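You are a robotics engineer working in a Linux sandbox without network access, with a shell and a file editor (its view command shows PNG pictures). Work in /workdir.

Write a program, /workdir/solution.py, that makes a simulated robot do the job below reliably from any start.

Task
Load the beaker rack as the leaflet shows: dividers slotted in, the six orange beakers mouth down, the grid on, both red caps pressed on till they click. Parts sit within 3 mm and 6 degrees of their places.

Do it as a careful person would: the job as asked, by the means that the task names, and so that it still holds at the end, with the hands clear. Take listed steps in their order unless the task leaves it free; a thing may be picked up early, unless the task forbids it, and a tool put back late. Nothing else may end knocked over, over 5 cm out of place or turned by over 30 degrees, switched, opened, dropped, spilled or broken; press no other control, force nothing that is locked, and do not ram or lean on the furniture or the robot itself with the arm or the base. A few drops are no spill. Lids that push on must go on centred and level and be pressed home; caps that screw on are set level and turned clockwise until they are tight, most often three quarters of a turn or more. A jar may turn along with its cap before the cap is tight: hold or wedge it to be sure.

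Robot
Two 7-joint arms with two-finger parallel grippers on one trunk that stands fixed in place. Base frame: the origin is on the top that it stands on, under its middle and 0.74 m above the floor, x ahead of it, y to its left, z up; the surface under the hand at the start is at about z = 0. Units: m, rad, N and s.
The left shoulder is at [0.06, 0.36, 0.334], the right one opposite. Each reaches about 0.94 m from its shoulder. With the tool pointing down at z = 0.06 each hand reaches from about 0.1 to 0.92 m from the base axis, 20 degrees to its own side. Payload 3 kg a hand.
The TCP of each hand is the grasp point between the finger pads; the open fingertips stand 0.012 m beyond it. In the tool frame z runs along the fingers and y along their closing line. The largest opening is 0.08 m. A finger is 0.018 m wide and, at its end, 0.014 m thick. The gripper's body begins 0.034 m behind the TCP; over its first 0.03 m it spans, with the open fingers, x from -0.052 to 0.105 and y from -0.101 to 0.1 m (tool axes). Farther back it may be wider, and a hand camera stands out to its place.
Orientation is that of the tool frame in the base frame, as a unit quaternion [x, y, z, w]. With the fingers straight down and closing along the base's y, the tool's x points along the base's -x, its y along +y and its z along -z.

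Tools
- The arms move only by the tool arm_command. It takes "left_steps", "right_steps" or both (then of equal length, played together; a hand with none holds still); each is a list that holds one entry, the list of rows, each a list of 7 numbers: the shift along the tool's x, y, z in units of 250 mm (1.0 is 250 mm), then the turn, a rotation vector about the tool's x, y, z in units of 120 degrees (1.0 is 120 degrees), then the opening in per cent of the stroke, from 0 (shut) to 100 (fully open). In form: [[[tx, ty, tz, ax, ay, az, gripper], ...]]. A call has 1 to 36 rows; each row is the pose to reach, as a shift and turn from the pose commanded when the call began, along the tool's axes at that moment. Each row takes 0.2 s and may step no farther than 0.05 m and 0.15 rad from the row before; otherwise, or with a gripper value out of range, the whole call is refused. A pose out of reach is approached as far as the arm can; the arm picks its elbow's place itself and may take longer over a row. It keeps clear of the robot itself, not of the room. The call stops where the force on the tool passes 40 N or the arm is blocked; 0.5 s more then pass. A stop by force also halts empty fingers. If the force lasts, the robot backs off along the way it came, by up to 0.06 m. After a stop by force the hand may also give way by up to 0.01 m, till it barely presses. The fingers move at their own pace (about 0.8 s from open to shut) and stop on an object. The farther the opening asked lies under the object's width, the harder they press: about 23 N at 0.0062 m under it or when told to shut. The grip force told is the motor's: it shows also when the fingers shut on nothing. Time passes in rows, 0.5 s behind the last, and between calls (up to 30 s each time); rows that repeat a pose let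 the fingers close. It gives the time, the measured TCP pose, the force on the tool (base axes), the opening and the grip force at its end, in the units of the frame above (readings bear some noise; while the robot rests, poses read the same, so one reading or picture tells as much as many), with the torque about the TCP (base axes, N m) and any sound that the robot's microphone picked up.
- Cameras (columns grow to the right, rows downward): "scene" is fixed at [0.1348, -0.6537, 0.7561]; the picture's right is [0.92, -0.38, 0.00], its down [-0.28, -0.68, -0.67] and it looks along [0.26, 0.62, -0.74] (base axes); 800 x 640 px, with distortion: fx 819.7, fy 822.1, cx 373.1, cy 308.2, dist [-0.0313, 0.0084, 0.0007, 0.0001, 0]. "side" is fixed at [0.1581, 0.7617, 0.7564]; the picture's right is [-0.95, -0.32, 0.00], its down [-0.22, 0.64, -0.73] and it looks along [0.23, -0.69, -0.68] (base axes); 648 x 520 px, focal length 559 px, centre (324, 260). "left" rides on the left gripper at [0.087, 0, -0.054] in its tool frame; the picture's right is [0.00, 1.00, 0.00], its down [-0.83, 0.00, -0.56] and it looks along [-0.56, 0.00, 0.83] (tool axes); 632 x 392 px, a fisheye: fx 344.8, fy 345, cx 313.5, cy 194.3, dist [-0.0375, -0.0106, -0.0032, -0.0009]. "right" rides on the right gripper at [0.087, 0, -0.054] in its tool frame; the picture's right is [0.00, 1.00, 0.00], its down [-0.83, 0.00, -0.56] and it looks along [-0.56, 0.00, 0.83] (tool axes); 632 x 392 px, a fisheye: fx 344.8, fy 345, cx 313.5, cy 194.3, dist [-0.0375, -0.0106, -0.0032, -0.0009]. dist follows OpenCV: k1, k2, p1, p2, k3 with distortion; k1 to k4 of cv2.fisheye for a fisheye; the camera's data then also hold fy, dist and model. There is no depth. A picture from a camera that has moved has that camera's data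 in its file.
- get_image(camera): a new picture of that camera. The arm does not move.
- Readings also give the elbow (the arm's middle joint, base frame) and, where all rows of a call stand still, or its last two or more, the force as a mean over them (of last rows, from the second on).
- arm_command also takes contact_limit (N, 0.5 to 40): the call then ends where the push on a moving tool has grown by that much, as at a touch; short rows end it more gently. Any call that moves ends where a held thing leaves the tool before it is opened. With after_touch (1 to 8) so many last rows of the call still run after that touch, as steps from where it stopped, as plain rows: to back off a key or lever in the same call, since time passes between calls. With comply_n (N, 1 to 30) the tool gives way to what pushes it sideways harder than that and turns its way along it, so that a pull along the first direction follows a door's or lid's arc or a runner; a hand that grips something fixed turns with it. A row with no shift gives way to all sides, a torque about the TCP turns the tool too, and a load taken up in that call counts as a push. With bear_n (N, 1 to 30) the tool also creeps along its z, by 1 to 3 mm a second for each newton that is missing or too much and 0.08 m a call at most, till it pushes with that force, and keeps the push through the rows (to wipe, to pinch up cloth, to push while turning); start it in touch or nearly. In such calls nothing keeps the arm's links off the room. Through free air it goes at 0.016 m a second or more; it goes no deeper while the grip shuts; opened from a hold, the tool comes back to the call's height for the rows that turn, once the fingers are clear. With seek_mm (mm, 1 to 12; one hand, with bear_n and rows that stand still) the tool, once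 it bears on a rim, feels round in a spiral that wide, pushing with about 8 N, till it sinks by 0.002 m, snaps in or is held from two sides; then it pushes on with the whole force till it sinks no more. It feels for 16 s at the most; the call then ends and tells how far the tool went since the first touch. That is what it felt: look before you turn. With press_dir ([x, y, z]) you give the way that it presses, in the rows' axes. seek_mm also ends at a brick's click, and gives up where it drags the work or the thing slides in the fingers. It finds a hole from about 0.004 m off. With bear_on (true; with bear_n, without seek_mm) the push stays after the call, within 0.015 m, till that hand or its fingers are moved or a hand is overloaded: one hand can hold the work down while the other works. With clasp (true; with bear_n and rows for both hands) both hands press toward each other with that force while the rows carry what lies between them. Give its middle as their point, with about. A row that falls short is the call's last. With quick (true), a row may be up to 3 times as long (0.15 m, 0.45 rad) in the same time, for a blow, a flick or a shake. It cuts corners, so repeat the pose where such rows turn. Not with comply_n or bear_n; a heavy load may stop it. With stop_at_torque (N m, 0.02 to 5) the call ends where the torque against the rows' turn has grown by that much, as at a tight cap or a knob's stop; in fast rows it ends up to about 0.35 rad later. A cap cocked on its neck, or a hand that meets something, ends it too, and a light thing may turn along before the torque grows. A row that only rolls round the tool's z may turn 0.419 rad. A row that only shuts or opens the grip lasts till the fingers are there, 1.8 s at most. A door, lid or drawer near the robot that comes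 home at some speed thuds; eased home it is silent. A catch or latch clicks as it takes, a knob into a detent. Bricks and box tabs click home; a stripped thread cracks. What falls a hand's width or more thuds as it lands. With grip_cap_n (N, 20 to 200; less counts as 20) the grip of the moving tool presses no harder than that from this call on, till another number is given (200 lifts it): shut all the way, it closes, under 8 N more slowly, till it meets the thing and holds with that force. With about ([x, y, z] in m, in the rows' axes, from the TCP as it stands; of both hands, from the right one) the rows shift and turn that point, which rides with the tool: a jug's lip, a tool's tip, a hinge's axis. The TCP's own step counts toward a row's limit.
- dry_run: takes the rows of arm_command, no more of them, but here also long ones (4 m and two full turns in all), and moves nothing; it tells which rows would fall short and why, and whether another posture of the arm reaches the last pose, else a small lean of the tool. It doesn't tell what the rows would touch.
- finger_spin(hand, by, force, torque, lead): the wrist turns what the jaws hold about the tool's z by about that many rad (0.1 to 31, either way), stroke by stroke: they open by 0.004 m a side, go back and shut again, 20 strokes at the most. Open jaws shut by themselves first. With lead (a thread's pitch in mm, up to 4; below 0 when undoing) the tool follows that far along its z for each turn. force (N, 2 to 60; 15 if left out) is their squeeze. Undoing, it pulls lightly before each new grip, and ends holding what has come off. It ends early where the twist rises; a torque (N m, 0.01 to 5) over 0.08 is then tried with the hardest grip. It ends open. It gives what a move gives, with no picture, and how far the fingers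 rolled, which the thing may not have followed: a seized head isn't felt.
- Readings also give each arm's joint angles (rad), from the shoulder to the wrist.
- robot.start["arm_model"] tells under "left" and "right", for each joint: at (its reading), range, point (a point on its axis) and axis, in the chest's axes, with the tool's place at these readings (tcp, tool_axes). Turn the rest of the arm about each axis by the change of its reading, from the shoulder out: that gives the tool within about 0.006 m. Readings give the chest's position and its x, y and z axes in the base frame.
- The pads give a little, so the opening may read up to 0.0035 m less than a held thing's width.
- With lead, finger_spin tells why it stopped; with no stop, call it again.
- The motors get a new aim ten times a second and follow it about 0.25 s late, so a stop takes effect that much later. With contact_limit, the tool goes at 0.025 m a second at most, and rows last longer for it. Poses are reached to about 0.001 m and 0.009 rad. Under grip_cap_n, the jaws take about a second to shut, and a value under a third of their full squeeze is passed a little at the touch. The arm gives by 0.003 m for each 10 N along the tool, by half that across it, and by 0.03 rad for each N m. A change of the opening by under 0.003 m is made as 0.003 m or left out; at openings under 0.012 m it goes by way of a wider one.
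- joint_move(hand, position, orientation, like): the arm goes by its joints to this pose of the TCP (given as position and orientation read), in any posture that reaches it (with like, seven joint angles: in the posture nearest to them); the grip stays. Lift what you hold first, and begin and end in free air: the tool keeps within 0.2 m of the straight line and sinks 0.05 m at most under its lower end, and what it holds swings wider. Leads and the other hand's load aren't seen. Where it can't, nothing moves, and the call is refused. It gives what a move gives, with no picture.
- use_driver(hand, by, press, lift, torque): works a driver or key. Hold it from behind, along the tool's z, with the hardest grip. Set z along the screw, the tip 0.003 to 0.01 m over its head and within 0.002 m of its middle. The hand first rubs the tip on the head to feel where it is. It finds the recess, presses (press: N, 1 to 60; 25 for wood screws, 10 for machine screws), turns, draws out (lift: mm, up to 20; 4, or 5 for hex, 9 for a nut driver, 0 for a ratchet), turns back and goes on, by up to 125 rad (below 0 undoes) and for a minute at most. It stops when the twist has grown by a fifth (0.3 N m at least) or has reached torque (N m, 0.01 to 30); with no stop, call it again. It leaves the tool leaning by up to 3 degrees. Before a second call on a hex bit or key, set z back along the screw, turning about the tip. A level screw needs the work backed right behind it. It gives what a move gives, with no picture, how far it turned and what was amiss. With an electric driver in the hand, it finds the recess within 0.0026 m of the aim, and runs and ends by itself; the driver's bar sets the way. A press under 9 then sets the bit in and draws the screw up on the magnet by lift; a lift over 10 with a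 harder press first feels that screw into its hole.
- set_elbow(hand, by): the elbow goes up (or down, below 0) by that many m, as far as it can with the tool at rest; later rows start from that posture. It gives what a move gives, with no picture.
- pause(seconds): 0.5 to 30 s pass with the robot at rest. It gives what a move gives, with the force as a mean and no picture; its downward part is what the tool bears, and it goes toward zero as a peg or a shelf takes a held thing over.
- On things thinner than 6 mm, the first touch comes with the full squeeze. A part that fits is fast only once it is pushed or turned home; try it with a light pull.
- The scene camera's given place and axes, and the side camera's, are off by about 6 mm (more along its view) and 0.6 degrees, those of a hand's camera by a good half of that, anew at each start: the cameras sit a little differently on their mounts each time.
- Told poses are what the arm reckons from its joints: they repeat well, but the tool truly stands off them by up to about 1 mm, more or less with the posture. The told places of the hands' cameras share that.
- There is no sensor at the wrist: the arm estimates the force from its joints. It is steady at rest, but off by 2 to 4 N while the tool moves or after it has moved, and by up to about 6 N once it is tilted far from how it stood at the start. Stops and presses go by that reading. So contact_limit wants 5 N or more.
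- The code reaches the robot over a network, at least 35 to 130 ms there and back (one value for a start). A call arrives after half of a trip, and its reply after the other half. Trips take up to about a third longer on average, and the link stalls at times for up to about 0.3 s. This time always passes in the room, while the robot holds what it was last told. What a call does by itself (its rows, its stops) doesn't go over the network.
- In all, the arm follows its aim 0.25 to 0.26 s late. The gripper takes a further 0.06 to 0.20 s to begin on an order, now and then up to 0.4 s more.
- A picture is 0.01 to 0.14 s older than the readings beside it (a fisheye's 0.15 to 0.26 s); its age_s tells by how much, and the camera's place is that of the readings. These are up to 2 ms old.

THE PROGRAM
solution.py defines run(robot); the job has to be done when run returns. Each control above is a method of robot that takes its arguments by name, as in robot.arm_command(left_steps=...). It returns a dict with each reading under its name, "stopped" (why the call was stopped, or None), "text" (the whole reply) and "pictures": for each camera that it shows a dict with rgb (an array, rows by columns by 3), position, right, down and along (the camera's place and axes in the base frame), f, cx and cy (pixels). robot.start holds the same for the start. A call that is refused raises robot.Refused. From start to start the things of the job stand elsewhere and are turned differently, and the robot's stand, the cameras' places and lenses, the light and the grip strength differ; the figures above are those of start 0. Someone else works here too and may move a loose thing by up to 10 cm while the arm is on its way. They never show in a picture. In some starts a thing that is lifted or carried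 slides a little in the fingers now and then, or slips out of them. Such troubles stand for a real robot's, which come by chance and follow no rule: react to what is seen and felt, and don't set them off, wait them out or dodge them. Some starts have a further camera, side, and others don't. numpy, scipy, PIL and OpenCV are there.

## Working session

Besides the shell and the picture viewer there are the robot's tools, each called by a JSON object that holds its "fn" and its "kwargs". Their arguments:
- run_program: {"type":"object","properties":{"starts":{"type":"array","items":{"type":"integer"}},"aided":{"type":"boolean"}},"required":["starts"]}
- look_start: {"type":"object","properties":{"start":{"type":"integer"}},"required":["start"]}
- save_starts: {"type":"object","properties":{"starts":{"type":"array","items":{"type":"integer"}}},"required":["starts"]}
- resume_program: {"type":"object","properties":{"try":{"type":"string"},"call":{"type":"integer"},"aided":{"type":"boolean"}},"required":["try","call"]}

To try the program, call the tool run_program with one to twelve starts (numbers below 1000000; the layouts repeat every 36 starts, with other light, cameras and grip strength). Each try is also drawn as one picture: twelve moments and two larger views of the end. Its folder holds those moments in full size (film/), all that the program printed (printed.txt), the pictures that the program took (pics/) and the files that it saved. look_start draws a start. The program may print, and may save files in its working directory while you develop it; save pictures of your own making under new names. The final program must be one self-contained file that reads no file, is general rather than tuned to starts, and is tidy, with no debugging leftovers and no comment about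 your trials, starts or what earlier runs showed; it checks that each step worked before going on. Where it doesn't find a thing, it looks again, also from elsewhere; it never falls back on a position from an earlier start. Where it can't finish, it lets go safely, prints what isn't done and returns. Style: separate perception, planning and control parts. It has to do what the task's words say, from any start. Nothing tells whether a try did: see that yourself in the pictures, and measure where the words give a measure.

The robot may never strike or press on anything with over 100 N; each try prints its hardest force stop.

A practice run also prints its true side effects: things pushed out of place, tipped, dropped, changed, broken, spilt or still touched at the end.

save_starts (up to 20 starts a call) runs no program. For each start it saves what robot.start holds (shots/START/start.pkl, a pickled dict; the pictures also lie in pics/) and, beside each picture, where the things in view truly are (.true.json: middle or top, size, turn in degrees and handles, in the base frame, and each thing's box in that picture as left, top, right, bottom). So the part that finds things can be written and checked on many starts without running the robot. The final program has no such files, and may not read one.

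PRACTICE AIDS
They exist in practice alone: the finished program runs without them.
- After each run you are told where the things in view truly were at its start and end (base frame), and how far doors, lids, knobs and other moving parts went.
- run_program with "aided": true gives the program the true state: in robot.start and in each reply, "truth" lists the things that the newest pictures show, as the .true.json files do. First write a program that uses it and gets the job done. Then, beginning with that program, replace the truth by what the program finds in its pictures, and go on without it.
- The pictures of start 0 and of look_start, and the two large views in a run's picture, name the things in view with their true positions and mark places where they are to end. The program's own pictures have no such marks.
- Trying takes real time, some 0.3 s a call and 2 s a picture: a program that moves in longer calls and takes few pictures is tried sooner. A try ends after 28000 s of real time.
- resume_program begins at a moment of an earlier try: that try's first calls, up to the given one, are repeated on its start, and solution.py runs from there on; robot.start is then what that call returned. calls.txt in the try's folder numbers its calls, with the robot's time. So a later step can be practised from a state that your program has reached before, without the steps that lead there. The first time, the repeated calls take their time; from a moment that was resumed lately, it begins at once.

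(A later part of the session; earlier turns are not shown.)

```bash
cd /workdir && cat src/40_planning.py src/50_control.py
```

```text
# =============================================================================
# Planning
# =============================================================================

JOINT_MARGINS = np.array([0.1, 0.1, 0.1, 0.03, 0.1, 0.12, 0.2])
STRETCHED_ELBOW = 0.95
LINK_RADIUS = 0.065
RAISED_POSTURES = ((-0.3, 0, 2.5, 0, 0.95), (-0.45, 0, 2.3, 0, 1.3), (-0.7, 0, 2.3, 0, 1.55))
STRIDE, SWING = 0.035, 0.13
HOVER = 0.135
BACK_OFF = 0.03
STEEP = 0.5
TIGHT = 0.0015
PARTS = Solid.box((-1, 2), (-2, 2), (-1, 0.118))
ANYTHING = Solid.box((-1, 2), (-2, 2), (-1, 0.28))
TABLE_TOP = Solid.box((-1, 2), (-2, 2), (-1, 0))


class Arm:
    """The kinematics of one arm, with its elbow kept above the line to the wrist."""

    def __init__(self, start, side):
        model = start["arm_model"][side]
        chest = pose(start["chest position"], np.array(start["chest axes"]).T)
        self.rest = np.array(model["at"])
        self.limits = np.array(model["range"])
        self.points = apply(chest, model["point"])
        self.axes = unit(np.array(model["axis"]) @ chest[:3, :3].T)
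        self.tool = chest @ pose(model["tcp"], np.array(model["tool_axes"]).T)
        self.shoulder = self.points[1]

    def forward(self, angles):
        """Tool poses, joint points and joint axes for rows of joint angles."""
        frames = np.tile(np.eye(4), (len(angles), 1, 1))
        points, axes = [], []
        for point, axis, angle in zip(self.points, self.axes, (angles - self.rest).T):
            points.append(frames[:, :3, :3] @ point + frames[:, :3, 3])
            axes.append(frames[:, :3, :3] @ axis)
            joint = np.tile(np.eye(4), (len(angles), 1, 1))
            joint[:, :3, :3] = Rotation.from_rotvec(angle[:, None] * axis).as_matrix()
            joint[:, :3, 3] = point - joint[:, :3, :3] @ point
            frames = frames @ joint
        return frames @ self.tool, np.stack(points, 1), np.stack(axes, 1)

    def azimuth(self, points):
        away = np.asarray(points)[..., :2] - self.shoulder[:2]
        return np.arctan2(away[..., 1], away[..., 0])

    def solve(self, poses):
        """Joint angles for the poses, and by how much they stay inside their limits."""
        poses = np.asarray(poses)
        sense = np.sign(self.axes[0, 2])
        azimuth = self.azimuth(poses[:, :3, 3])
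        angles = np.tile([0, 0.1, 0, 2.2, 0, 0.8, 0], (len(poses), 1))
        angles[:, 0] = sense * azimuth
        angles[:, 6] = sense * (azimuth - np.arctan2(-poses[:, 0, 1], poses[:, 1, 1]))
        moving = [0, 1, 3, 4, 5, 6]
        for _ in range(20):
            tools, points, axes = self.forward(angles)
            spin = poses[:, :3, :3] @ tools[:, :3, :3].transpose(0, 2, 1)
            error = np.c_[(poses - tools)[:, :3, 3], 0.3 * Rotation.from_matrix(spin).as_rotvec()]
            rows = np.concatenate([np.cross(axes, tools[:, None, :3, 3] - points), 0.3 * axes], 2)
            rows = rows[:, moving]
            normal = rows @ rows.transpose(0, 2, 1) + 1e-4 * np.eye(6)
            step = np.linalg.solve(normal, rows @ error[:, :, None])[:, :, 0]
            angles[:, moving] += step / np.maximum(1, np.abs(step).max(1, keepdims=True) / 0.4)
            angles[:, 3] = np.clip(angles[:, 3], 0.6, 3.3)
        middle = self.limits[6].mean()
        angles[:, 6] = wrap(angles[:, 6] - middle) + middle
        room = np.minimum(angles - self.limits[:, 0], self.limits[:, 1] - angles) - JOINT_MARGINS
        room = np.minimum(room.min(1), angles[:, 3] - STRETCHED_ELBOW)
        return angles, np.where(np.linalg.norm(error, axis=1) < 1e-3, room, -1)

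    def sweep(self, postures):
        """Rows of joint angles after the first posture through the others, in steps that the tool may take."""
        fine = np.vstack([np.linspace(a, b, 20, endpoint=False) for a, b in zip(postures, postures[1:])] + postures[-1:])
        tools = self.forward(fine)[0]
        turned = Rotation.from_matrix(tools[:, :3, :3])
        steps = np.max([np.linalg.norm(np.diff(tools[:, :3, 3], axis=0), axis=1) / STRIDE,
                        (turned[1:] * turned[:-1].inv()).magnitude() / SWING,
                        np.abs(np.diff(fine, axis=0)).max(1) / (1.5 * SWING)], axis=0)
        way = np.r_[0, np.cumsum(steps + 1e-4)]
        return np.array([np.interp(way[-1] * ease(way[-1]), way, joint) for joint in fine.T]).T

    def balls(self, angles):
        """Centres of the balls that cover the links; the first four are at the shoulder."""
        tools, points, axes = self.forward(angles)
        shoulder, upper, elbow, wrist, flange = (points[:, k] for k in (1, 2, 3, 4, 6))
        centres = [shoulder, shoulder + 0.065 * axes[:, 1], shoulder - 0.065 * axes[:, 1]]
        centres += [shoulder + part * (upper - shoulder) for part in (0.3, 0.6, 0.9)]
        centres += [elbow + 0.05 * axes[:, 3], elbow - 0.05 * axes[:, 3]]
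        centres += [elbow + part * (wrist - elbow) for part in (0.25, 0.5, 0.75)]
        for across in (0.065, -0.065):
            centres += [wrist + across * axes[:, 5] + back * unit(elbow - wrist) for back in (0, 0.1)]
        centres += [flange - back * tools[:, :3, 2] for back in (0.05, 0.13)]
        return np.stack(centres, 1)

    def solids(self, angles, opening):
        angles = np.array([angles])
        hand = placed(hand_solids(opening), self.forward(angles)[0][0])
        return hand + [Solid.ball(centre, LINK_RADIUS) for centre in self.balls(angles)[0]]


def carried(points, poses):
    """The points at each of the poses."""
    return points @ poses[:, :3, :3].transpose(0, 2, 1) + poses[:, None, :3, 3]


def nearest(clouds, solids, ample=0.04):
    """For each cloud of points the distance to the nearest solid, up to `ample`."""
    distances = np.full(len(clouds), ample)
    centres = clouds.mean(1)
    reach = np.linalg.norm(clouds - centres[:, None], axis=2).max() + ample
    for solid in solids:
        close = solid.distance(centres) < reach
        if close.any():
            distances[close] = np.minimum(distances[close], solid.distance(clouds[close]).min(1))
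    return distances


@dataclass
class Space:
    """What one arm has to keep clear of, and what it carries (in the tool frame)."""

    arm: Arm
    obstacles: list
    opening: float = STROKE
    load: list = field(default_factory=list)

    def skin(self):
        return np.vstack([hand_skin(self.opening)] + [solid.skin(0.012) for solid in self.load])

    def free(self, angles):
        """For each row of joint angles, the distance to the nearest obstacle."""
        links = nearest(self.arm.balls(angles)[:, 8:], self.obstacles, 0.1) - LINK_RADIUS
        return np.minimum(nearest(carried(self.skin(), self.arm.forward(angles)[0]), self.obstacles), links)

    def clearance(self, poses):
        """For each pose: the room left to the joints, and to the obstacles."""
        angles, room = self.arm.solve(poses)
        free = np.full(len(angles), -1.0)
        if (room > 0).any():
            free[room > 0] = self.free(angles[room > 0])
        return room, free

    def route(self, start, goal, margin=0.015):
        """A clear way from start to goal, as a list of poses, or None."""
        ends, room = self.arm.solve([start, goal])
        first, last = self.free(ends)
        if room[1] < 0 or last < 0:
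            return None
        for angles in self._ways(start, goal, ends):
            rows = np.arange(len(angles))
            needed = np.minimum(margin, np.minimum(first + 0.003 * rows, last + 0.003 * rows[::-1]) - 0.003)
            if (self.free(angles) > needed).all():
                return [*self.arm.forward(angles)[0][:-1], goal]
        return None

    def _ways(self, start, goal, ends):
        """Rows of joint angles, from the straight way to the widest detour."""
        angles, room = self.arm.solve([start, *line(start, goal), goal])
        if room.min() > 0 and np.abs(np.diff(angles, axis=0)).max() < 2 * SWING:
            yield angles[1:]
        detours = [[]]
        for rise in (0.03, 0.06, 0.1, 0.16, 0.24):
            angles, room = self.arm.solve(shift(z=rise) @ np.array([start, goal]))
            detours.append(angles[room > 0])
        for posture in RAISED_POSTURES:
            raised = np.c_[ends[:, :1], [posture] * 2, ends[:, 6:]]
            detours += [[raised.mean(0)], raised[:1], raised[1:], raised]
        for postures in detours:
            yield self.arm.sweep([ends[0], *postures, ends[1]])


def ease(count):
    """Fractions of a way of `count` full steps, with a gentle start and end."""
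    if count < 1e-3:
        return []
    steps = np.array([0.4] + [1.0] * max(0, math.ceil(count - 0.8)) + [0.4])
    return np.cumsum(steps) / steps.sum()


def line(start, goal, stride=STRIDE):
    """Poses along the straight way from start to goal."""
    step = untwist(inverse(start) @ goal)
    count = max(np.linalg.norm(step[:3]) / stride, np.linalg.norm(step[3:]) / SWING)
    return [start @ twist(step * part) for part in ease(count)]


def gaze(target, yaw, pitch, distance):
    """The tool pose whose camera looks at the target from that distance."""
    tool = downward(yaw, pitch)
    camera = tool @ CAMERA_MOUNT
    tool[:3, 3] = np.asarray(target) - distance * camera[:3, 2] - camera[:3, 3]
    return tool


def vantages(space, target, distance=0.24):
    """Clear tool poses from which the camera looks at the target."""
    poses = np.array([gaze(target, yaw * DEGREE, pitch * DEGREE, reach * distance) for yaw in range(0, 360, 15)
                      for pitch in (5, 20, 32) for reach in (1, 1.15, 1.35)])
    room, free = space.clearance(poses)
    return poses[(room > 0.08) & (free > 0.02)]


@dataclass(eq=False)
class Grip:
    """A tool pose in the frame of a thing, the thing's width there, and how awkward it is."""

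    tool: np.ndarray
    width: float
    cost: float

    @property
    def taking(self):
        return min(STROKE, self.width + 0.018)

    @property
    def leaving(self):
        return max(0.014, self.width + 0.008)


def fits(shape, grip):
    """Whether the hand stays clear of the thing that it grips."""
    return nearest(apply(grip.tool, hand_skin(grip.leaving))[None], shape.solids)[0] > 0.0005


@cache
def usual_grips(shape):
    """The grips from above."""
    holds = {LONG_DIVIDER: [(x, 0.049, 0, DIVIDER_THICKNESS, 20 * abs(x)) for x in (0, 0.012, -0.012)],
             SHORT_DIVIDER: [(sign * x, 0.05, 0, DIVIDER_THICKNESS, 25 * x)
                             for x in (0.018, 0.027, 0.036) for sign in (1, -1)],
             BEAKER: [(0, 0.074, 0, 0.048, 0)],
             GRID: [(0, 0.021, math.pi / 2, 0.06, 0), (0, 0.021, 0, 0.012, 0.3)],
             CAP: [(0, 0.016, 0, 0.02, 0)]}[shape]
    pitches = {0: 0, 12: 0.1, -12: 0.2, 24: 0.4, -24: 0.6, 36: 0.9}
    grips = [Grip(shift(x, 0, z) @ downward(yaw, pitch * DEGREE), width, cost + toll)
             for x, z, yaw, width, cost in holds for pitch, toll in pitches.items()]
    return [grip for grip in grips if fits(shape, grip)]


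def spins(shape):
    """The turns about its own axis that leave a thing as it is."""
    return np.array([turn(Z, angle) for angle in np.arange(0, 2 * math.pi - 0.01, shape.symmetry or 15 * DEGREE)])


def parking(arm):
    """Where a hand waits out of the other's way."""
    sign = np.sign(arm.shoulder[1])
    return shift(0.33, 0.66 * sign, 0.34) @ downward(45 * DEGREE * sign)


def backed_off(tools, distance):
    """The tools drawn back along their pads, as steeply upward as that goes."""
    closing = tools[..., :3, 1]
    backed = tools.copy()
    backed[..., :3, 3] += distance * unit(Z - closing * closing[..., 2:])
    return backed


def hovering(tools, skin):
    """The tools backed off and raised until the skin passes over all parts."""
    raised = backed_off(tools, BACK_OFF)
    lowest = (raised[..., 2, :3] @ skin.T).min(-1) + raised[..., 2, 3]
    raised[..., 2, 3] += np.maximum(0, HOVER - lowest)
    return raised


@dataclass(eq=False)
class Transfer:
    """Which arm takes which thing to which goal, by which grip, and with which spins at the two ends."""

    side: str
    thing: Thing
    goal: Thing
    grip: Grip
    spin: np.ndarray
    goal_spin: np.ndarray
    mark: float


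class Planner:
    """Chooses arms and grips."""

    def __init__(self, arms, bench):
        self.arms, self.bench = arms, bench
        parked = {side: arm.solids(arm.solve([parking(arm)])[0][0], STROKE) for side, arm in arms.items()}
        self.idle = dict(zip(parked, reversed(parked.values())))

    def rate(self, side, thing, grips, jaws, without=()):
        """Marks (grips by spins) for the room that a hand has at a thing, and on its way there."""
        arm, shape = self.arms[side], thing.shape
        tools = thing.pose @ spins(shape)[None] @ np.array([grip.tool for grip in grips])[:, None]
        marks = np.full(tools.shape[:2], -np.inf)
        steep = tools[..., 2, 2] < -STEEP
        room = np.full(marks.shape, -1.0)
        if steep.any():
            room[steep] = arm.solve(tools[steep])[1]
        near = self.bench.solids(thing, *without) + self.bench.clutter
        for row in np.flatnonzero((room > 0).any(1)):
            grip, columns = grips[row], np.flatnonzero(room[row] > 0)
            skin, there = hand_skin(getattr(grip, jaws)), tools[row, columns]
            free = nearest(carried(skin, there), near + [TABLE_TOP], 0.02)
            if not (free > TIGHT).any():
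                continue
            columns, there, free = (values[free > TIGHT] for values in (columns, there, free))
            above = Space(arm, [PARTS] + self.bench.tall() + self.idle[side], STROKE,
                          placed(shape.solids, inverse(grip.tool)))
            top = hovering(there, above.skin())
            for passed in (backed_off(there, BACK_OFF), (there + top) / 2):
                free = np.minimum(free, nearest(carried(skin, passed), near, 0.02))
            top_room, top_free = above.clearance(top)
            least = np.minimum(room[row, columns], top_room)
            mark = 2 * np.minimum(free / 0.008, 1) + np.minimum(least / 0.25, 1) + 5 * free + 0.1 * least
            mark -= np.maximum(0, np.linalg.norm(there[:, :3, 3] - arm.shoulder, axis=1) - 0.55)
            marks[row, columns] = np.where((free > TIGHT) & (top_room > 0.02) & (top_free > 0.012), mark, -np.inf)
        return marks, tools

    def transfer(self, things, goals, grips):
        """The best way to bring one of the things to one of the goals, or None."""
        options, turns = [], spins(things[0].shape)
        for side in self.arms:
            takes = np.array([self.rate(side, thing, grips, "taking")[0] for thing in things])
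            usable = np.flatnonzero(takes.max((0, 2)) > -np.inf)
            for goal in goals if len(usable) else ():
                puts, tools = self.rate(side, goal, [grips[k] for k in usable], "leaving", things)
                puts -= 3 * ((self.bench.rack.position - tools[..., :3, 3]) * tools[..., :3, 0]).sum(-1).clip(-0.1, 0.1)
                for k, put in zip(usable, puts):
                    index, spin = np.unravel_index(takes[:, k].argmax(), takes[:, k].shape)
                    mark = takes[index, k, spin] + put.max() - grips[k].cost
                    options.append(Transfer(side, things[index], goal, grips[k], turns[spin], turns[put.argmax()], mark))
        return max((option for option in options if option.mark > -np.inf), key=lambda o: o.mark, default=None)


def spread_out(poses, arm, count):
    """Some of the tool poses that differ most in their turn, in the order of the wrist's roll."""
    turned = Rotation.from_matrix(poses[:, :3, :3])
    roll = arm.solve(poses)[0][:, 6]
    low = 3 * poses[:, 2, 3]
    chosen = [np.argmin(low)]
    while len(chosen) < count:
        apart = np.min([(turned * turned[k].inv()).magnitude() for k in chosen], axis=0)
        chosen.append(np.argmax(apart - low))
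    return poses[sorted(set(chosen), key=lambda k: roll[k])]
# =============================================================================
# Control
# =============================================================================

ROWS_PER_CALL = 36
ROW_SHIFT = 0.25
ROW_TURN = 120 * DEGREE


class Link:
    """The robot's tools, with the newest readings kept."""

    def __init__(self, robot):
        self.robot = robot
        self.readings = robot.start

    def call(self, tool, **arguments):
        try:
            reply = getattr(self.robot, tool)(**arguments)
        except self.robot.Refused as refusal:
            raise Setback(f"{tool} was refused: {refusal}") from refusal
        if "left_position" in reply:
            self.readings = reply
        return reply


class Hand:
    """One arm with its gripper and camera."""

    def __init__(self, link, side):
        self.link, self.side = link, side
        self.arm = Arm(link.readings, side)
        self.aim = self.pose
        self.asked = min(self.width, STROKE)
        self.camera = Camera(link.readings["pictures"][side])
        self.load = None

    def reading(self, name):
        return self.link.readings[f"{self.side}_{name}"]

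    @property
    def pose(self):
        return pose(self.reading("position"), Rotation.from_quat(self.reading("orientation")).as_matrix())

    @property
    def width(self):
        return self.reading("width")

    @property
    def force(self):
        return np.array(self.reading("ft_force"))

    @property
    def angles(self):
        return np.array(self.reading("joint angles"))

    def follow(self, poses, settle=0, **options):
        """Go through the poses; the reply of the last call tells whether it was stopped."""
        poses = list(poses) or [self.aim]
        poses += poses[-1:] * settle
        while True:
            rows, local = [], inverse(self.aim)
            while poses and len(rows) < ROWS_PER_CALL:
                step = untwist(local @ poses[0])
                if np.linalg.norm(step[3:]) > 2.9:
                    break
                rows.append([*step[:3] / ROW_SHIFT, *step[3:] / ROW_TURN, 100 * self.asked / STROKE])
                goal = poses.pop(0)
            steps = {f"{self.side}_steps": [np.array(rows).tolist()]}
            reply = self.link.call("arm_command", **steps, **options)
            distance, angle = gap(goal, self.pose)
            astray = distance > 0.012 or angle > 0.08
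            if astray and not reply["stopped"]:
                reply = dict(reply, stopped="the arm fell short of its aim")
            self.aim = self.pose if reply["stopped"] else goal
            if reply["stopped"] or not poses:
                return reply

    def move(self, poses, settle=0):
        """Go through the poses in free air."""
        stopped = self.follow(poses, settle)["stopped"]
        if stopped:
            raise Setback(f"the {self.side} arm was stopped: {stopped}")

    def slide(self, goal, settle=0, stride=0.035):
        self.move(line(self.aim, goal, stride), settle)

    def feel(self, goal, limit, stride=0.005):
        """Go slowly toward the goal; tell whether something was touched on the way."""
        return bool(self.follow(line(self.aim, goal, stride), 2, contact_limit=limit)["stopped"])

    def grip(self, opening):
        self.asked = opening
        self.follow([], settle=2)

    def snap(self):
        """A picture from the hand's camera, with the camera's pose as the tool's readings give it."""
        picture = self.link.call("get_image", camera=self.side)["pictures"][self.side]
        axes = np.array([picture["right"], picture["down"], picture["along"]]).T
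        turned = Rotation.from_matrix(axes @ CAMERA_MOUNT[:3, :3].T).as_matrix()
        return View(self.camera, picture["rgb"], pose(self.reading("position"), turned), self.width)
```

```bash
cd /workdir && cat src/60_job.py tools/build.sh tools/devlog.py tools/data.py tmp/show.py tmp/pics.py tmp/zoom.py tmp/t7.py
```

```text
# =============================================================================
# The job
# =============================================================================

class Job:
    def __init__(self, robot):
        link = Link(robot)
        self.hands = {side: Hand(link, side) for side in SIDES}
        self.arms = {side: hand.arm for side, hand in self.hands.items()}
        self.bench = Bench(fixed_solids([arm.shoulder for arm in self.arms.values()]))
        self.underneath = ANYTHING

    # ---- getting about ----------------------------------------------------------

    def other(self, hand):
        return next(other for other in self.hands.values() if other is not hand)

    def airspace(self, hand):
        other = self.other(hand)
        obstacles = [self.underneath] + self.bench.tall() + other.arm.solids(other.angles, other.width)
        return Space(hand.arm, obstacles, max(hand.width, hand.asked), hand.load.solids if hand.load else [])

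    def travel(self, hand, goal, settle=0):
        route = self.airspace(hand).route(hand.aim, goal)
        if route is None:
            raise Setback(f"the {hand.side} hand has no clear way")
        hand.move(route, settle)

    def park(self, hand):
        goal = parking(hand.arm)
        if gap(hand.aim, goal)[0] > 0.02:
            self.travel(hand, goal)

    def look_from(self, hand, tool):
        self.travel(hand, tool, settle=3)
        return hand.snap()

    # ---- first sight ------------------------------------------------------------

    def survey(self):
        bench, views = self.bench, []
        for hand in self.hands.values():
            hand.slide(shift(z=max(0, 0.36 - hand.aim[2, 3])) @ hand.aim)
        for hand in self.hands.values():
            self.park(hand)
        for hand in self.hands.values():
            y = 0.2 * np.sign(hand.arm.shoulder[1])
            views += [self.look_from(hand, gaze((x, y, 0), 0, 30 * DEGREE, 0.45)) for x in (0.46, 0.27)]
            self.park(hand)
        bench.read_table(views)
        self.underneath = PARTS
        bench.rack = bench.guess_rack(views)
        if bench.rack is None:
            raise GiveUp("the rack is not in sight")
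        for hand in self.hands.values():
            self.calibrate(hand)
        bench.read_table(views)
        bench.read_dividers(views)
        for shape in (BEAKER, GRID, CAP):
            bench.read(shape, views)
        note("survey", *bench.things())  #DEV

    def calibrate(self, hand):
        bench = self.bench
        self.park(self.other(hand))
        options = vantages(self.airspace(hand), bench.rack.position + 0.02 * Z)
        views = [self.look_from(hand, tool) for tool in spread_out(options, hand.arm, 6)]
        rack = calibrate(hand.camera, views, bench.rack)
        if rack is None:
            raise GiveUp("the cameras cannot be calibrated on the rack")
        bench.rack = rack
        note("cal", hand.side, bench.rack, between(CAMERA_MOUNT, hand.camera.mount))  #DEV

    # ---- one part ---------------------------------------------------------------

    def above(self, hand, tool, load):
        return hovering(tool, Space(hand.arm, [], STROKE, load.solids).skin())

    def withdraw(self, hand):
        top = hovering(hand.aim, self.airspace(hand).skin())
        hand.slide(backed_off(hand.aim, BACK_OFF), stride=0.01)
        hand.slide(top, stride=0.025)

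    def fetch(self, transfer):
        hand, bench, grip = self.hands[transfer.side], self.bench, transfer.grip
        thing = transfer.thing
        self.park(self.other(hand))
        hand.asked = STROKE
        tool = thing.pose @ transfer.spin @ grip.tool
        self.spot = tool[:3, 3]
        options = vantages(self.airspace(hand), tool[:3, 3])
        aside = min(options, key=lambda option: abs(abs(wrap(heading(option) - heading(tool))) - 1) + option[2, 3])
        views = [self.look_from(hand, aside)]
        load = Thing(thing.shape, inverse(grip.tool))
        views.append(self.look_from(hand, self.above(hand, tool, load)))
        seen = locate(thing, views, NEAR, bench.solids(thing))
        note("pick", hand.side, seen, "moved", between(thing.pose, seen.pose), "grip", tw(grip.tool), round(transfer.mark, 2), [round(float(locate(seen, [v], NEAR, bench.solids(thing)).support), 2) for v in views])  #DEV
        if not plain(seen):
            raise Setback(f"the {thing.shape.name} is not where it was")
        tool = seen.pose @ transfer.spin @ grip.tool
        hand.grip(grip.taking)
        if hand.feel(backed_off(tool, BACK_OFF), 8, 0.01) or hand.feel(tool, 8, 0.01):
            raise Setback("the fingers met something")
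        hand.grip(0)
        note("gripped", hand.width, hand.reading("finger_force"), hand.force)  #DEV
        if abs(hand.width + 0.001 - grip.width) > 0.003:
            raise Setback(f"the fingers missed the {thing.shape.name}")
        hand.load = load
        bench.replace(thing, None)
        self.reference = in_hand(load, hand.snap())
        note("reference", self.reference.count, round(self.reference.support, 2), between(load.pose, self.reference.pose, np.eye(4)))  #DEV
        self.withdraw(hand)

    def insert(self, transfer, place):
        hand, bench = self.hands[transfer.side], self.bench

        def seated():
            return bench.rack.pose @ place.pose @ transfer.goal_spin @ inverse(hand.load.pose)

        def raised(height):
            return pose(bench.rack.pose[:3, 2] * height) @ seated()

        def sight():
            view = hand.snap()
            held = placed(hand.load.solids, view.tool)
            rack = locate(bench.rack, [view], (0.004, 0.004, 0.001, 0.004, 0.004, 0.03), bench.solids(bench.rack) + held)
            now = in_hand(self.reference, view)
            note("  rack", rack.count, round(rack.support, 2), between(bench.rack.pose, rack.pose), "load", now.count, round(now.support, 2), between(self.reference.pose, now.pose, np.eye(4)), hand.width)  #DEV
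            if plain(rack):
                bench.rack = rack

        self.travel(hand, self.above(hand, seated(), hand.load), settle=3)
        sight()
        depth = place.mouth - place.pose[2, 3]
        if hand.feel(raised(depth + 0.008), 8, 0.01):
            raise Setback("the part met something")
        sight()
        hand.slide(raised(depth + 0.006), settle=2)
        touched = hand.feel(raised(-0.002), 10, 0.002)
        note("inserted", touched, between(seated(), hand.pose, bench.rack.pose @ shift(*(inverse(bench.rack.pose) @ seated())[:3, 3])), hand.force, hand.width)  #DEV
        if place.shape is CAP:
            hand.snap()
            touched = hand.feel(raised(-0.012), 30, 0.001)
            note("pressed", touched, between(seated(), hand.pose, bench.rack.pose @ shift(*(inverse(bench.rack.pose) @ seated())[:3, 3])), hand.force, hand.width)  #DEV
        hand.snap()
        hand.grip(transfer.grip.leaving)
        hand.load = None
        self.withdraw(hand)
        hand.follow([], 3)
        view = hand.snap()
        part = Thing(place.shape, bench.rack.pose @ place.pose)
        seen = locate(part, [view], (0.004, 0.004, 0.004, 0.02, 0.02, 0.03), bench.solids())
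        note("placed", seen.count, round(seen.support, 2), between(part.pose, seen.pose))  #DEV
        bench.seated[place] = place.pose

    def recover(self, hand, shape):
        bench = self.bench
        if hand.load and hand.width > hand.load_width - 0.003:
            raise GiveUp("still holding")
        spot = hand.pose[:3, 3] * (1, 1, 0)
        hand.load = None
        hand.grip(max(0.02, hand.width))
        self.withdraw(hand)
        hand.asked = STROKE
        options = vantages(self.airspace(hand), spot, 0.33)
        views = [self.look_from(hand, tool) for tool in spread_out(options, hand.arm, 4)]
        if shape in (LONG_DIVIDER, SHORT_DIVIDER):
            bench.read_dividers(views)
        else:
            bench.read(shape, views)
        note("again", *bench.lying(shape))  #DEV

    def run(self):
        bench = self.bench
        self.survey()
        planner = Planner(self.arms, bench)
        setbacks = 0
        for shape in (LONG_DIVIDER, SHORT_DIVIDER, BEAKER, GRID, CAP):
            while bench.wanted(shape):
                goals = {Thing(shape, bench.rack.pose @ place.pose): place
                         for place in PLACES if place.shape is shape and place not in bench.seated}
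                transfer = bench.lying(shape) and planner.transfer(bench.lying(shape), goals, usual_grips(shape))
                if not transfer:
                    note("SKIP", shape.name, *bench.lying(shape))  #DEV
                    break
                hand = self.hands[transfer.side]
                hand.load_width = transfer.grip.width
                try:
                    self.fetch(transfer)
                    self.insert(transfer, goals[transfer.goal])
                except Setback as setback:
                    note("SETBACK", setback, hand.pose[:3, 3] * 1000)  #DEV
                    setbacks += 1
                    if setbacks > 5:
                        raise
                    self.recover(hand, shape)
        for hand in self.hands.values():
            self.park(hand)


def run(robot):
    try:
        Job(robot).run()
    except (Setback, GiveUp) as trouble:
        print(f"Not finished: {trouble}")
#!/bin/bash
# build.sh [dev] [job file]: joins src/ into solution.py
cd /workdir
JOB=${2:-src/60_job.py}
{ for f in src/[0-5]*.py; do cat $f; printf '\n\n'; done; cat $JOB; } > tmp/joined.py
grep -v '#DEV$' tmp/joined.py > lib_built.py
if [ "$1" = dev ]; then cat tmp/joined.py tools/devlog.py > solution.py; else cp lib_built.py solution.py; fi
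python3 -c "import ast;ast.parse(open('solution.py').read());ast.parse(open('lib_built.py').read())"


# ---- development wrapper: records the calls of a try -------------------------
_real_run = run
_NOTES = []
np.set_printoptions(precision=1, suppress=True, linewidth=200)


def tw(matrix):
    return "[" + " ".join("%.1f" % v for v in untwist(matrix) * np.repeat([1e3, 57.3], 3)) + "]"


def between(first, second, frame=None):
    frame = first if frame is None else frame
    return tw(inverse(frame) @ second @ inverse(first) @ frame)


def extra(reply):
    usual = ("left", "right", "chest", "time", "pictures", "truth", "text")
    return {k: str(v)[11:75] if k == "stopped" else v for k, v in reply.items() if not k.startswith(usual + ("stopped in",)) and v is not None}


def note(*items):
    def show(t):
        if isinstance(t, Thing):
            return "%s(%.4f %.4f %.4f y%.1f l%.1f s%.2f)" % (t.shape.name, *t.position, np.degrees(heading(t.pose)), np.degrees(lean(t.pose)), t.support)
        return "%.4g" % t if isinstance(t, float) else str(t)
    _NOTES.append("#%d " % (len(REC.log) - 1) + " ".join(map(show, items)))


class _Recorder:
    def __init__(self, robot):
        self._robot, self.start, self.Refused, self.log = robot, robot.start, robot.Refused, []
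        self.log.append(("start", {}, self._slim(robot.start)))
        globals()["REC"] = self

    def _slim(self, reply):
        out = {k: v for k, v in reply.items() if k != "pictures"}
        out["pictures"] = {c: {k: v for k, v in p.items() if k != "rgb"} for c, p in reply.get("pictures", {}).items()}
        if "truth" in reply:
            self.truth = reply["truth"]
        return out

    def __getattr__(self, name):
        def call(**kw):
            try:
                reply = getattr(self._robot, name)(**kw)
            except self._robot.Refused as e:
                self.log.append((name, kw, {"refused": str(e)}))
                note("REFUSED", str(e)[:200])
                raise
            self.log.append((name, kw, self._slim(reply)))
            if name != "get_image" and extra(reply):
                note("    >", extra(reply))
            return reply
        return call


def run(robot):
    import pickle, traceback
    rec = _Recorder(robot)
    try:
        _real_run(rec)
    except Exception:
        note(traceback.format_exc())
        raise
    finally:
        pickle.dump(rec.log, open("log.pkl", "wb"))
        open("notes.txt", "w").write("\n".join(_NOTES) + "\n")
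"""Loads recorded tries as views."""
import pickle, glob, json, cv2, numpy as np, sys
import lib_built as L
def log(run): return pickle.load(open(f'/workdir/runs/{run}/log.pkl','rb'))
def pictures(run):
    """(side, picture, readings) for each get_image of the run"""
    lg=log(run); files=[f for f in sorted(glob.glob(f'/workdir/runs/{run}/pics/*.png')) if '/000_' not in f]
    out=[]; last=lg[0][2]; k=0
    for name,kw,rep in lg[1:]:
        if name=='get_image' and 'pictures' in rep:
            side=kw['camera']; p=dict(rep['pictures'][side]); p['rgb']=cv2.imread(files[k])[...,::-1].copy(); p['file']=files[k]; k+=1
            out.append((side,p,last))
        elif 'left_position' in rep: last=rep
    return out
def truth(run):
    T={}
    for t in log(run)[0][2].get('truth',[]): T.setdefault(t['name'],[]).append(t)
    return T
def view(cam,side,p,rd):
    axes=np.array([p['right'],p['down'],p['along']]).T
    turned=L.Rotation.from_matrix(axes@L.CAMERA_MOUNT[:3,:3].T).as_matrix()
    v=L.View(cam,p['rgb'],L.pose(rd[f'{side}_position'],turned),rd[f'{side}_width']); v.side=side; v.p=p; v.rd=rd
    return v
def views(run):
    cams={}; out=[]
    for side,p,rd in pictures(run):
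        if side not in cams: cams[side]=L.Camera(p)
        out.append(view(cams[side],side,p,rd))
    return out
def draw(view,things,scale=1,blockers=(),crop=None):
    im=np.clip(view.rgb,0,255).astype(np.uint8)[...,::-1]
    im=cv2.resize(im,None,fx=scale,fy=scale,interpolation=cv2.INTER_CUBIC)
    P=[]
    for t in things:
        o=L.Outline(t,view,t.pose,blockers)
        if len(o.pixels)<2: continue
        d,w=o.match(1.5); P.append(o.pixels)
        for p,dd,ww in zip(o.pixels,d,w):
            q=((p+0.5)*scale-0.5).round().astype(int)
            cv2.circle(im,(int(q[0]),int(q[1])),0 if scale<2 else 1,(0,255,255) if abs(dd)<1.2 and ww>0.3 else (255,0,255),-1)
    if crop and P:
        c=(np.vstack(P).max(0)+np.vstack(P).min(0))/2*scale; x=int(np.clip(c[0]-crop[0]/2,0,im.shape[1]-crop[0])); y=int(np.clip(c[1]-crop[1]/2,0,im.shape[0]-crop[1])); im=im[y:y+crop[1],x:x+crop[0]]
    return im
def desc(t): return '%s(%.4f %.4f %.4f yaw %.1f lean %.1f s %.2f)'%(t.shape.name,*t.position,np.degrees(L.heading(t.pose)),np.degrees(L.lean(t.pose)),t.support)
import sys; sys.path.insert(0,'tools')
import data, numpy as np, lib_built as L
np.set_printoptions(precision=2,suppress=True,linewidth=200)
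lg=data.log(sys.argv[1]); st=lg[0][2]; arms={s:L.Arm(st,s) for s in L.SIDES}
for k in range(int(sys.argv[2]),int(sys.argv[3])+1):
    n,kw,r=lg[k]
    if n=='get_image': continue
    side='left' if 'left_steps' in kw or kw.get('hand')=='left' else 'right'
    if side+'_position' not in r: print(k,r); continue
    P=L.pose(r[side+'_position'],L.Rotation.from_quat(r[side+'_orientation']).as_matrix())
    a,room=arms[side].solve([P])
    print(k,side,len(kw.get(side+'_steps',[[]])[0]),{a:b for a,b in kw.items() if 'steps' not in a},'t%.1f'%r['time'],np.array(r[side+'_position'])*1e3,'q',np.array(r[side+'_joint angles']),'mine',a[0],'F',r[side+'_ft_force'],(r['stopped'] or '')[:90])
    if len(sys.argv)>4: print('     ',r['text'][:int(sys.argv[4])].replace('\n',' | '))
import sys; sys.path.insert(0,'tools')
import data, cv2, numpy as np, glob
from montage import montage
run=sys.argv[1]; lg=data.log(run); files=[f for f in sorted(glob.glob(f'/workdir/runs/{run}/pics/*.png')) if '/000_' not in f]
idx=[k for k,(n,kw,r) in enumerate(lg) if n=='get_image']; F=dict(zip(idx,files))
sel=[k for k in idx if any(int(a.split('-')[0])<=k<=int(a.split('-')[-1]) for a in sys.argv[3:])]
ims=[cv2.imread(F[k]) for k in sel]
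ims=[(255*(i/255.)**0.7).astype(np.uint8) for i in ims]
cols=int(sys.argv[2])
montage(ims,'tmp/a.png',cols,min(632,1500//cols),sel); print(sel)
import sys; sys.path.insert(0,'tools')
import data, cv2, numpy as np, glob
from montage import montage
ims=[];lab=[]
for a in sys.argv[3:]:
    run,k,x,y=a.split(':'); lg=data.log(run); files=[f for f in sorted(glob.glob(f'/workdir/runs/{run}/pics/*.png')) if '/000_' not in f]
    idx=[k for k,(n,kw,r) in enumerate(lg) if n=='get_image']; F=dict(zip(idx,files))
    r=int(sys.argv[2]); im=cv2.imread(F[int(k)]); x=int(np.clip(int(x),r,632-r)); y=int(np.clip(int(y),r,392-r))
    im=im[y-r:y+r,x-r:x+r]; im=(255*(im/max(120,im.max()))**0.7).astype(np.uint8)
    ims.append(im); lab.append(k)
montage(ims,'tmp/a.png',int(sys.argv[1]),1500//int(sys.argv[1]),lab)
import sys,time; sys.path.insert(0,'tools')
from data import *
from lib_built import *
np.set_printoptions(precision=3,suppress=True)
OUT=pickle.load(open('tmp/cal.pkl','rb'))
for s in [int(a) for a in sys.argv[1:]]:
    V=views(f'007_start{s}'); S=[v for side in SIDES for v in [w for w in V if w.side==side][:2]]
    st=log(f'007_start{s}')[0][2]; arms={k:Arm(st,k) for k in SIDES}
    b=Bench(fixed_solids([a.shoulder for a in arms.values()]))
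    for v in S: v.camera.mount=OUT[s,v.side][0]
    b.rack=Thing(RACK,OUT[s,'left'][1]); b.read_table(S); b.read_dividers(S)
    for sh in (BEAKER,CAP,GRID): b.read(sh,S)
    out=[]; t0=time.time(); P=Planner(arms,b)
    for shape in (LONG_DIVIDER, SHORT_DIVIDER, BEAKER, GRID, CAP):
        while b.wanted(shape):
            goals={Thing(shape,b.rack.pose@p.pose):p for p in PLACES if p.shape is shape and p not in b.seated}
            t=P.transfer(b.lying(shape),goals,usual_grips(shape))
            if t is None: out.append('NONE '+shape.name+str([x.position for x in b.lying(shape)])); b.seated.update({p:p.pose for p in goals.values()}); break
            g=t.grip.tool; out.append('%s%s x%.0f p%.0f %.1f'%(t.side[0].upper(),shape.name[0],g[0,3]*1e3,np.degrees(np.arcsin(g[2,0])),t.mark))
            b.replace(t.thing,None); b.seated[goals[t.goal]]=goals[t.goal].pose
    print(s,' | '.join(out),'%.0fs'%(time.time()-t0))
```

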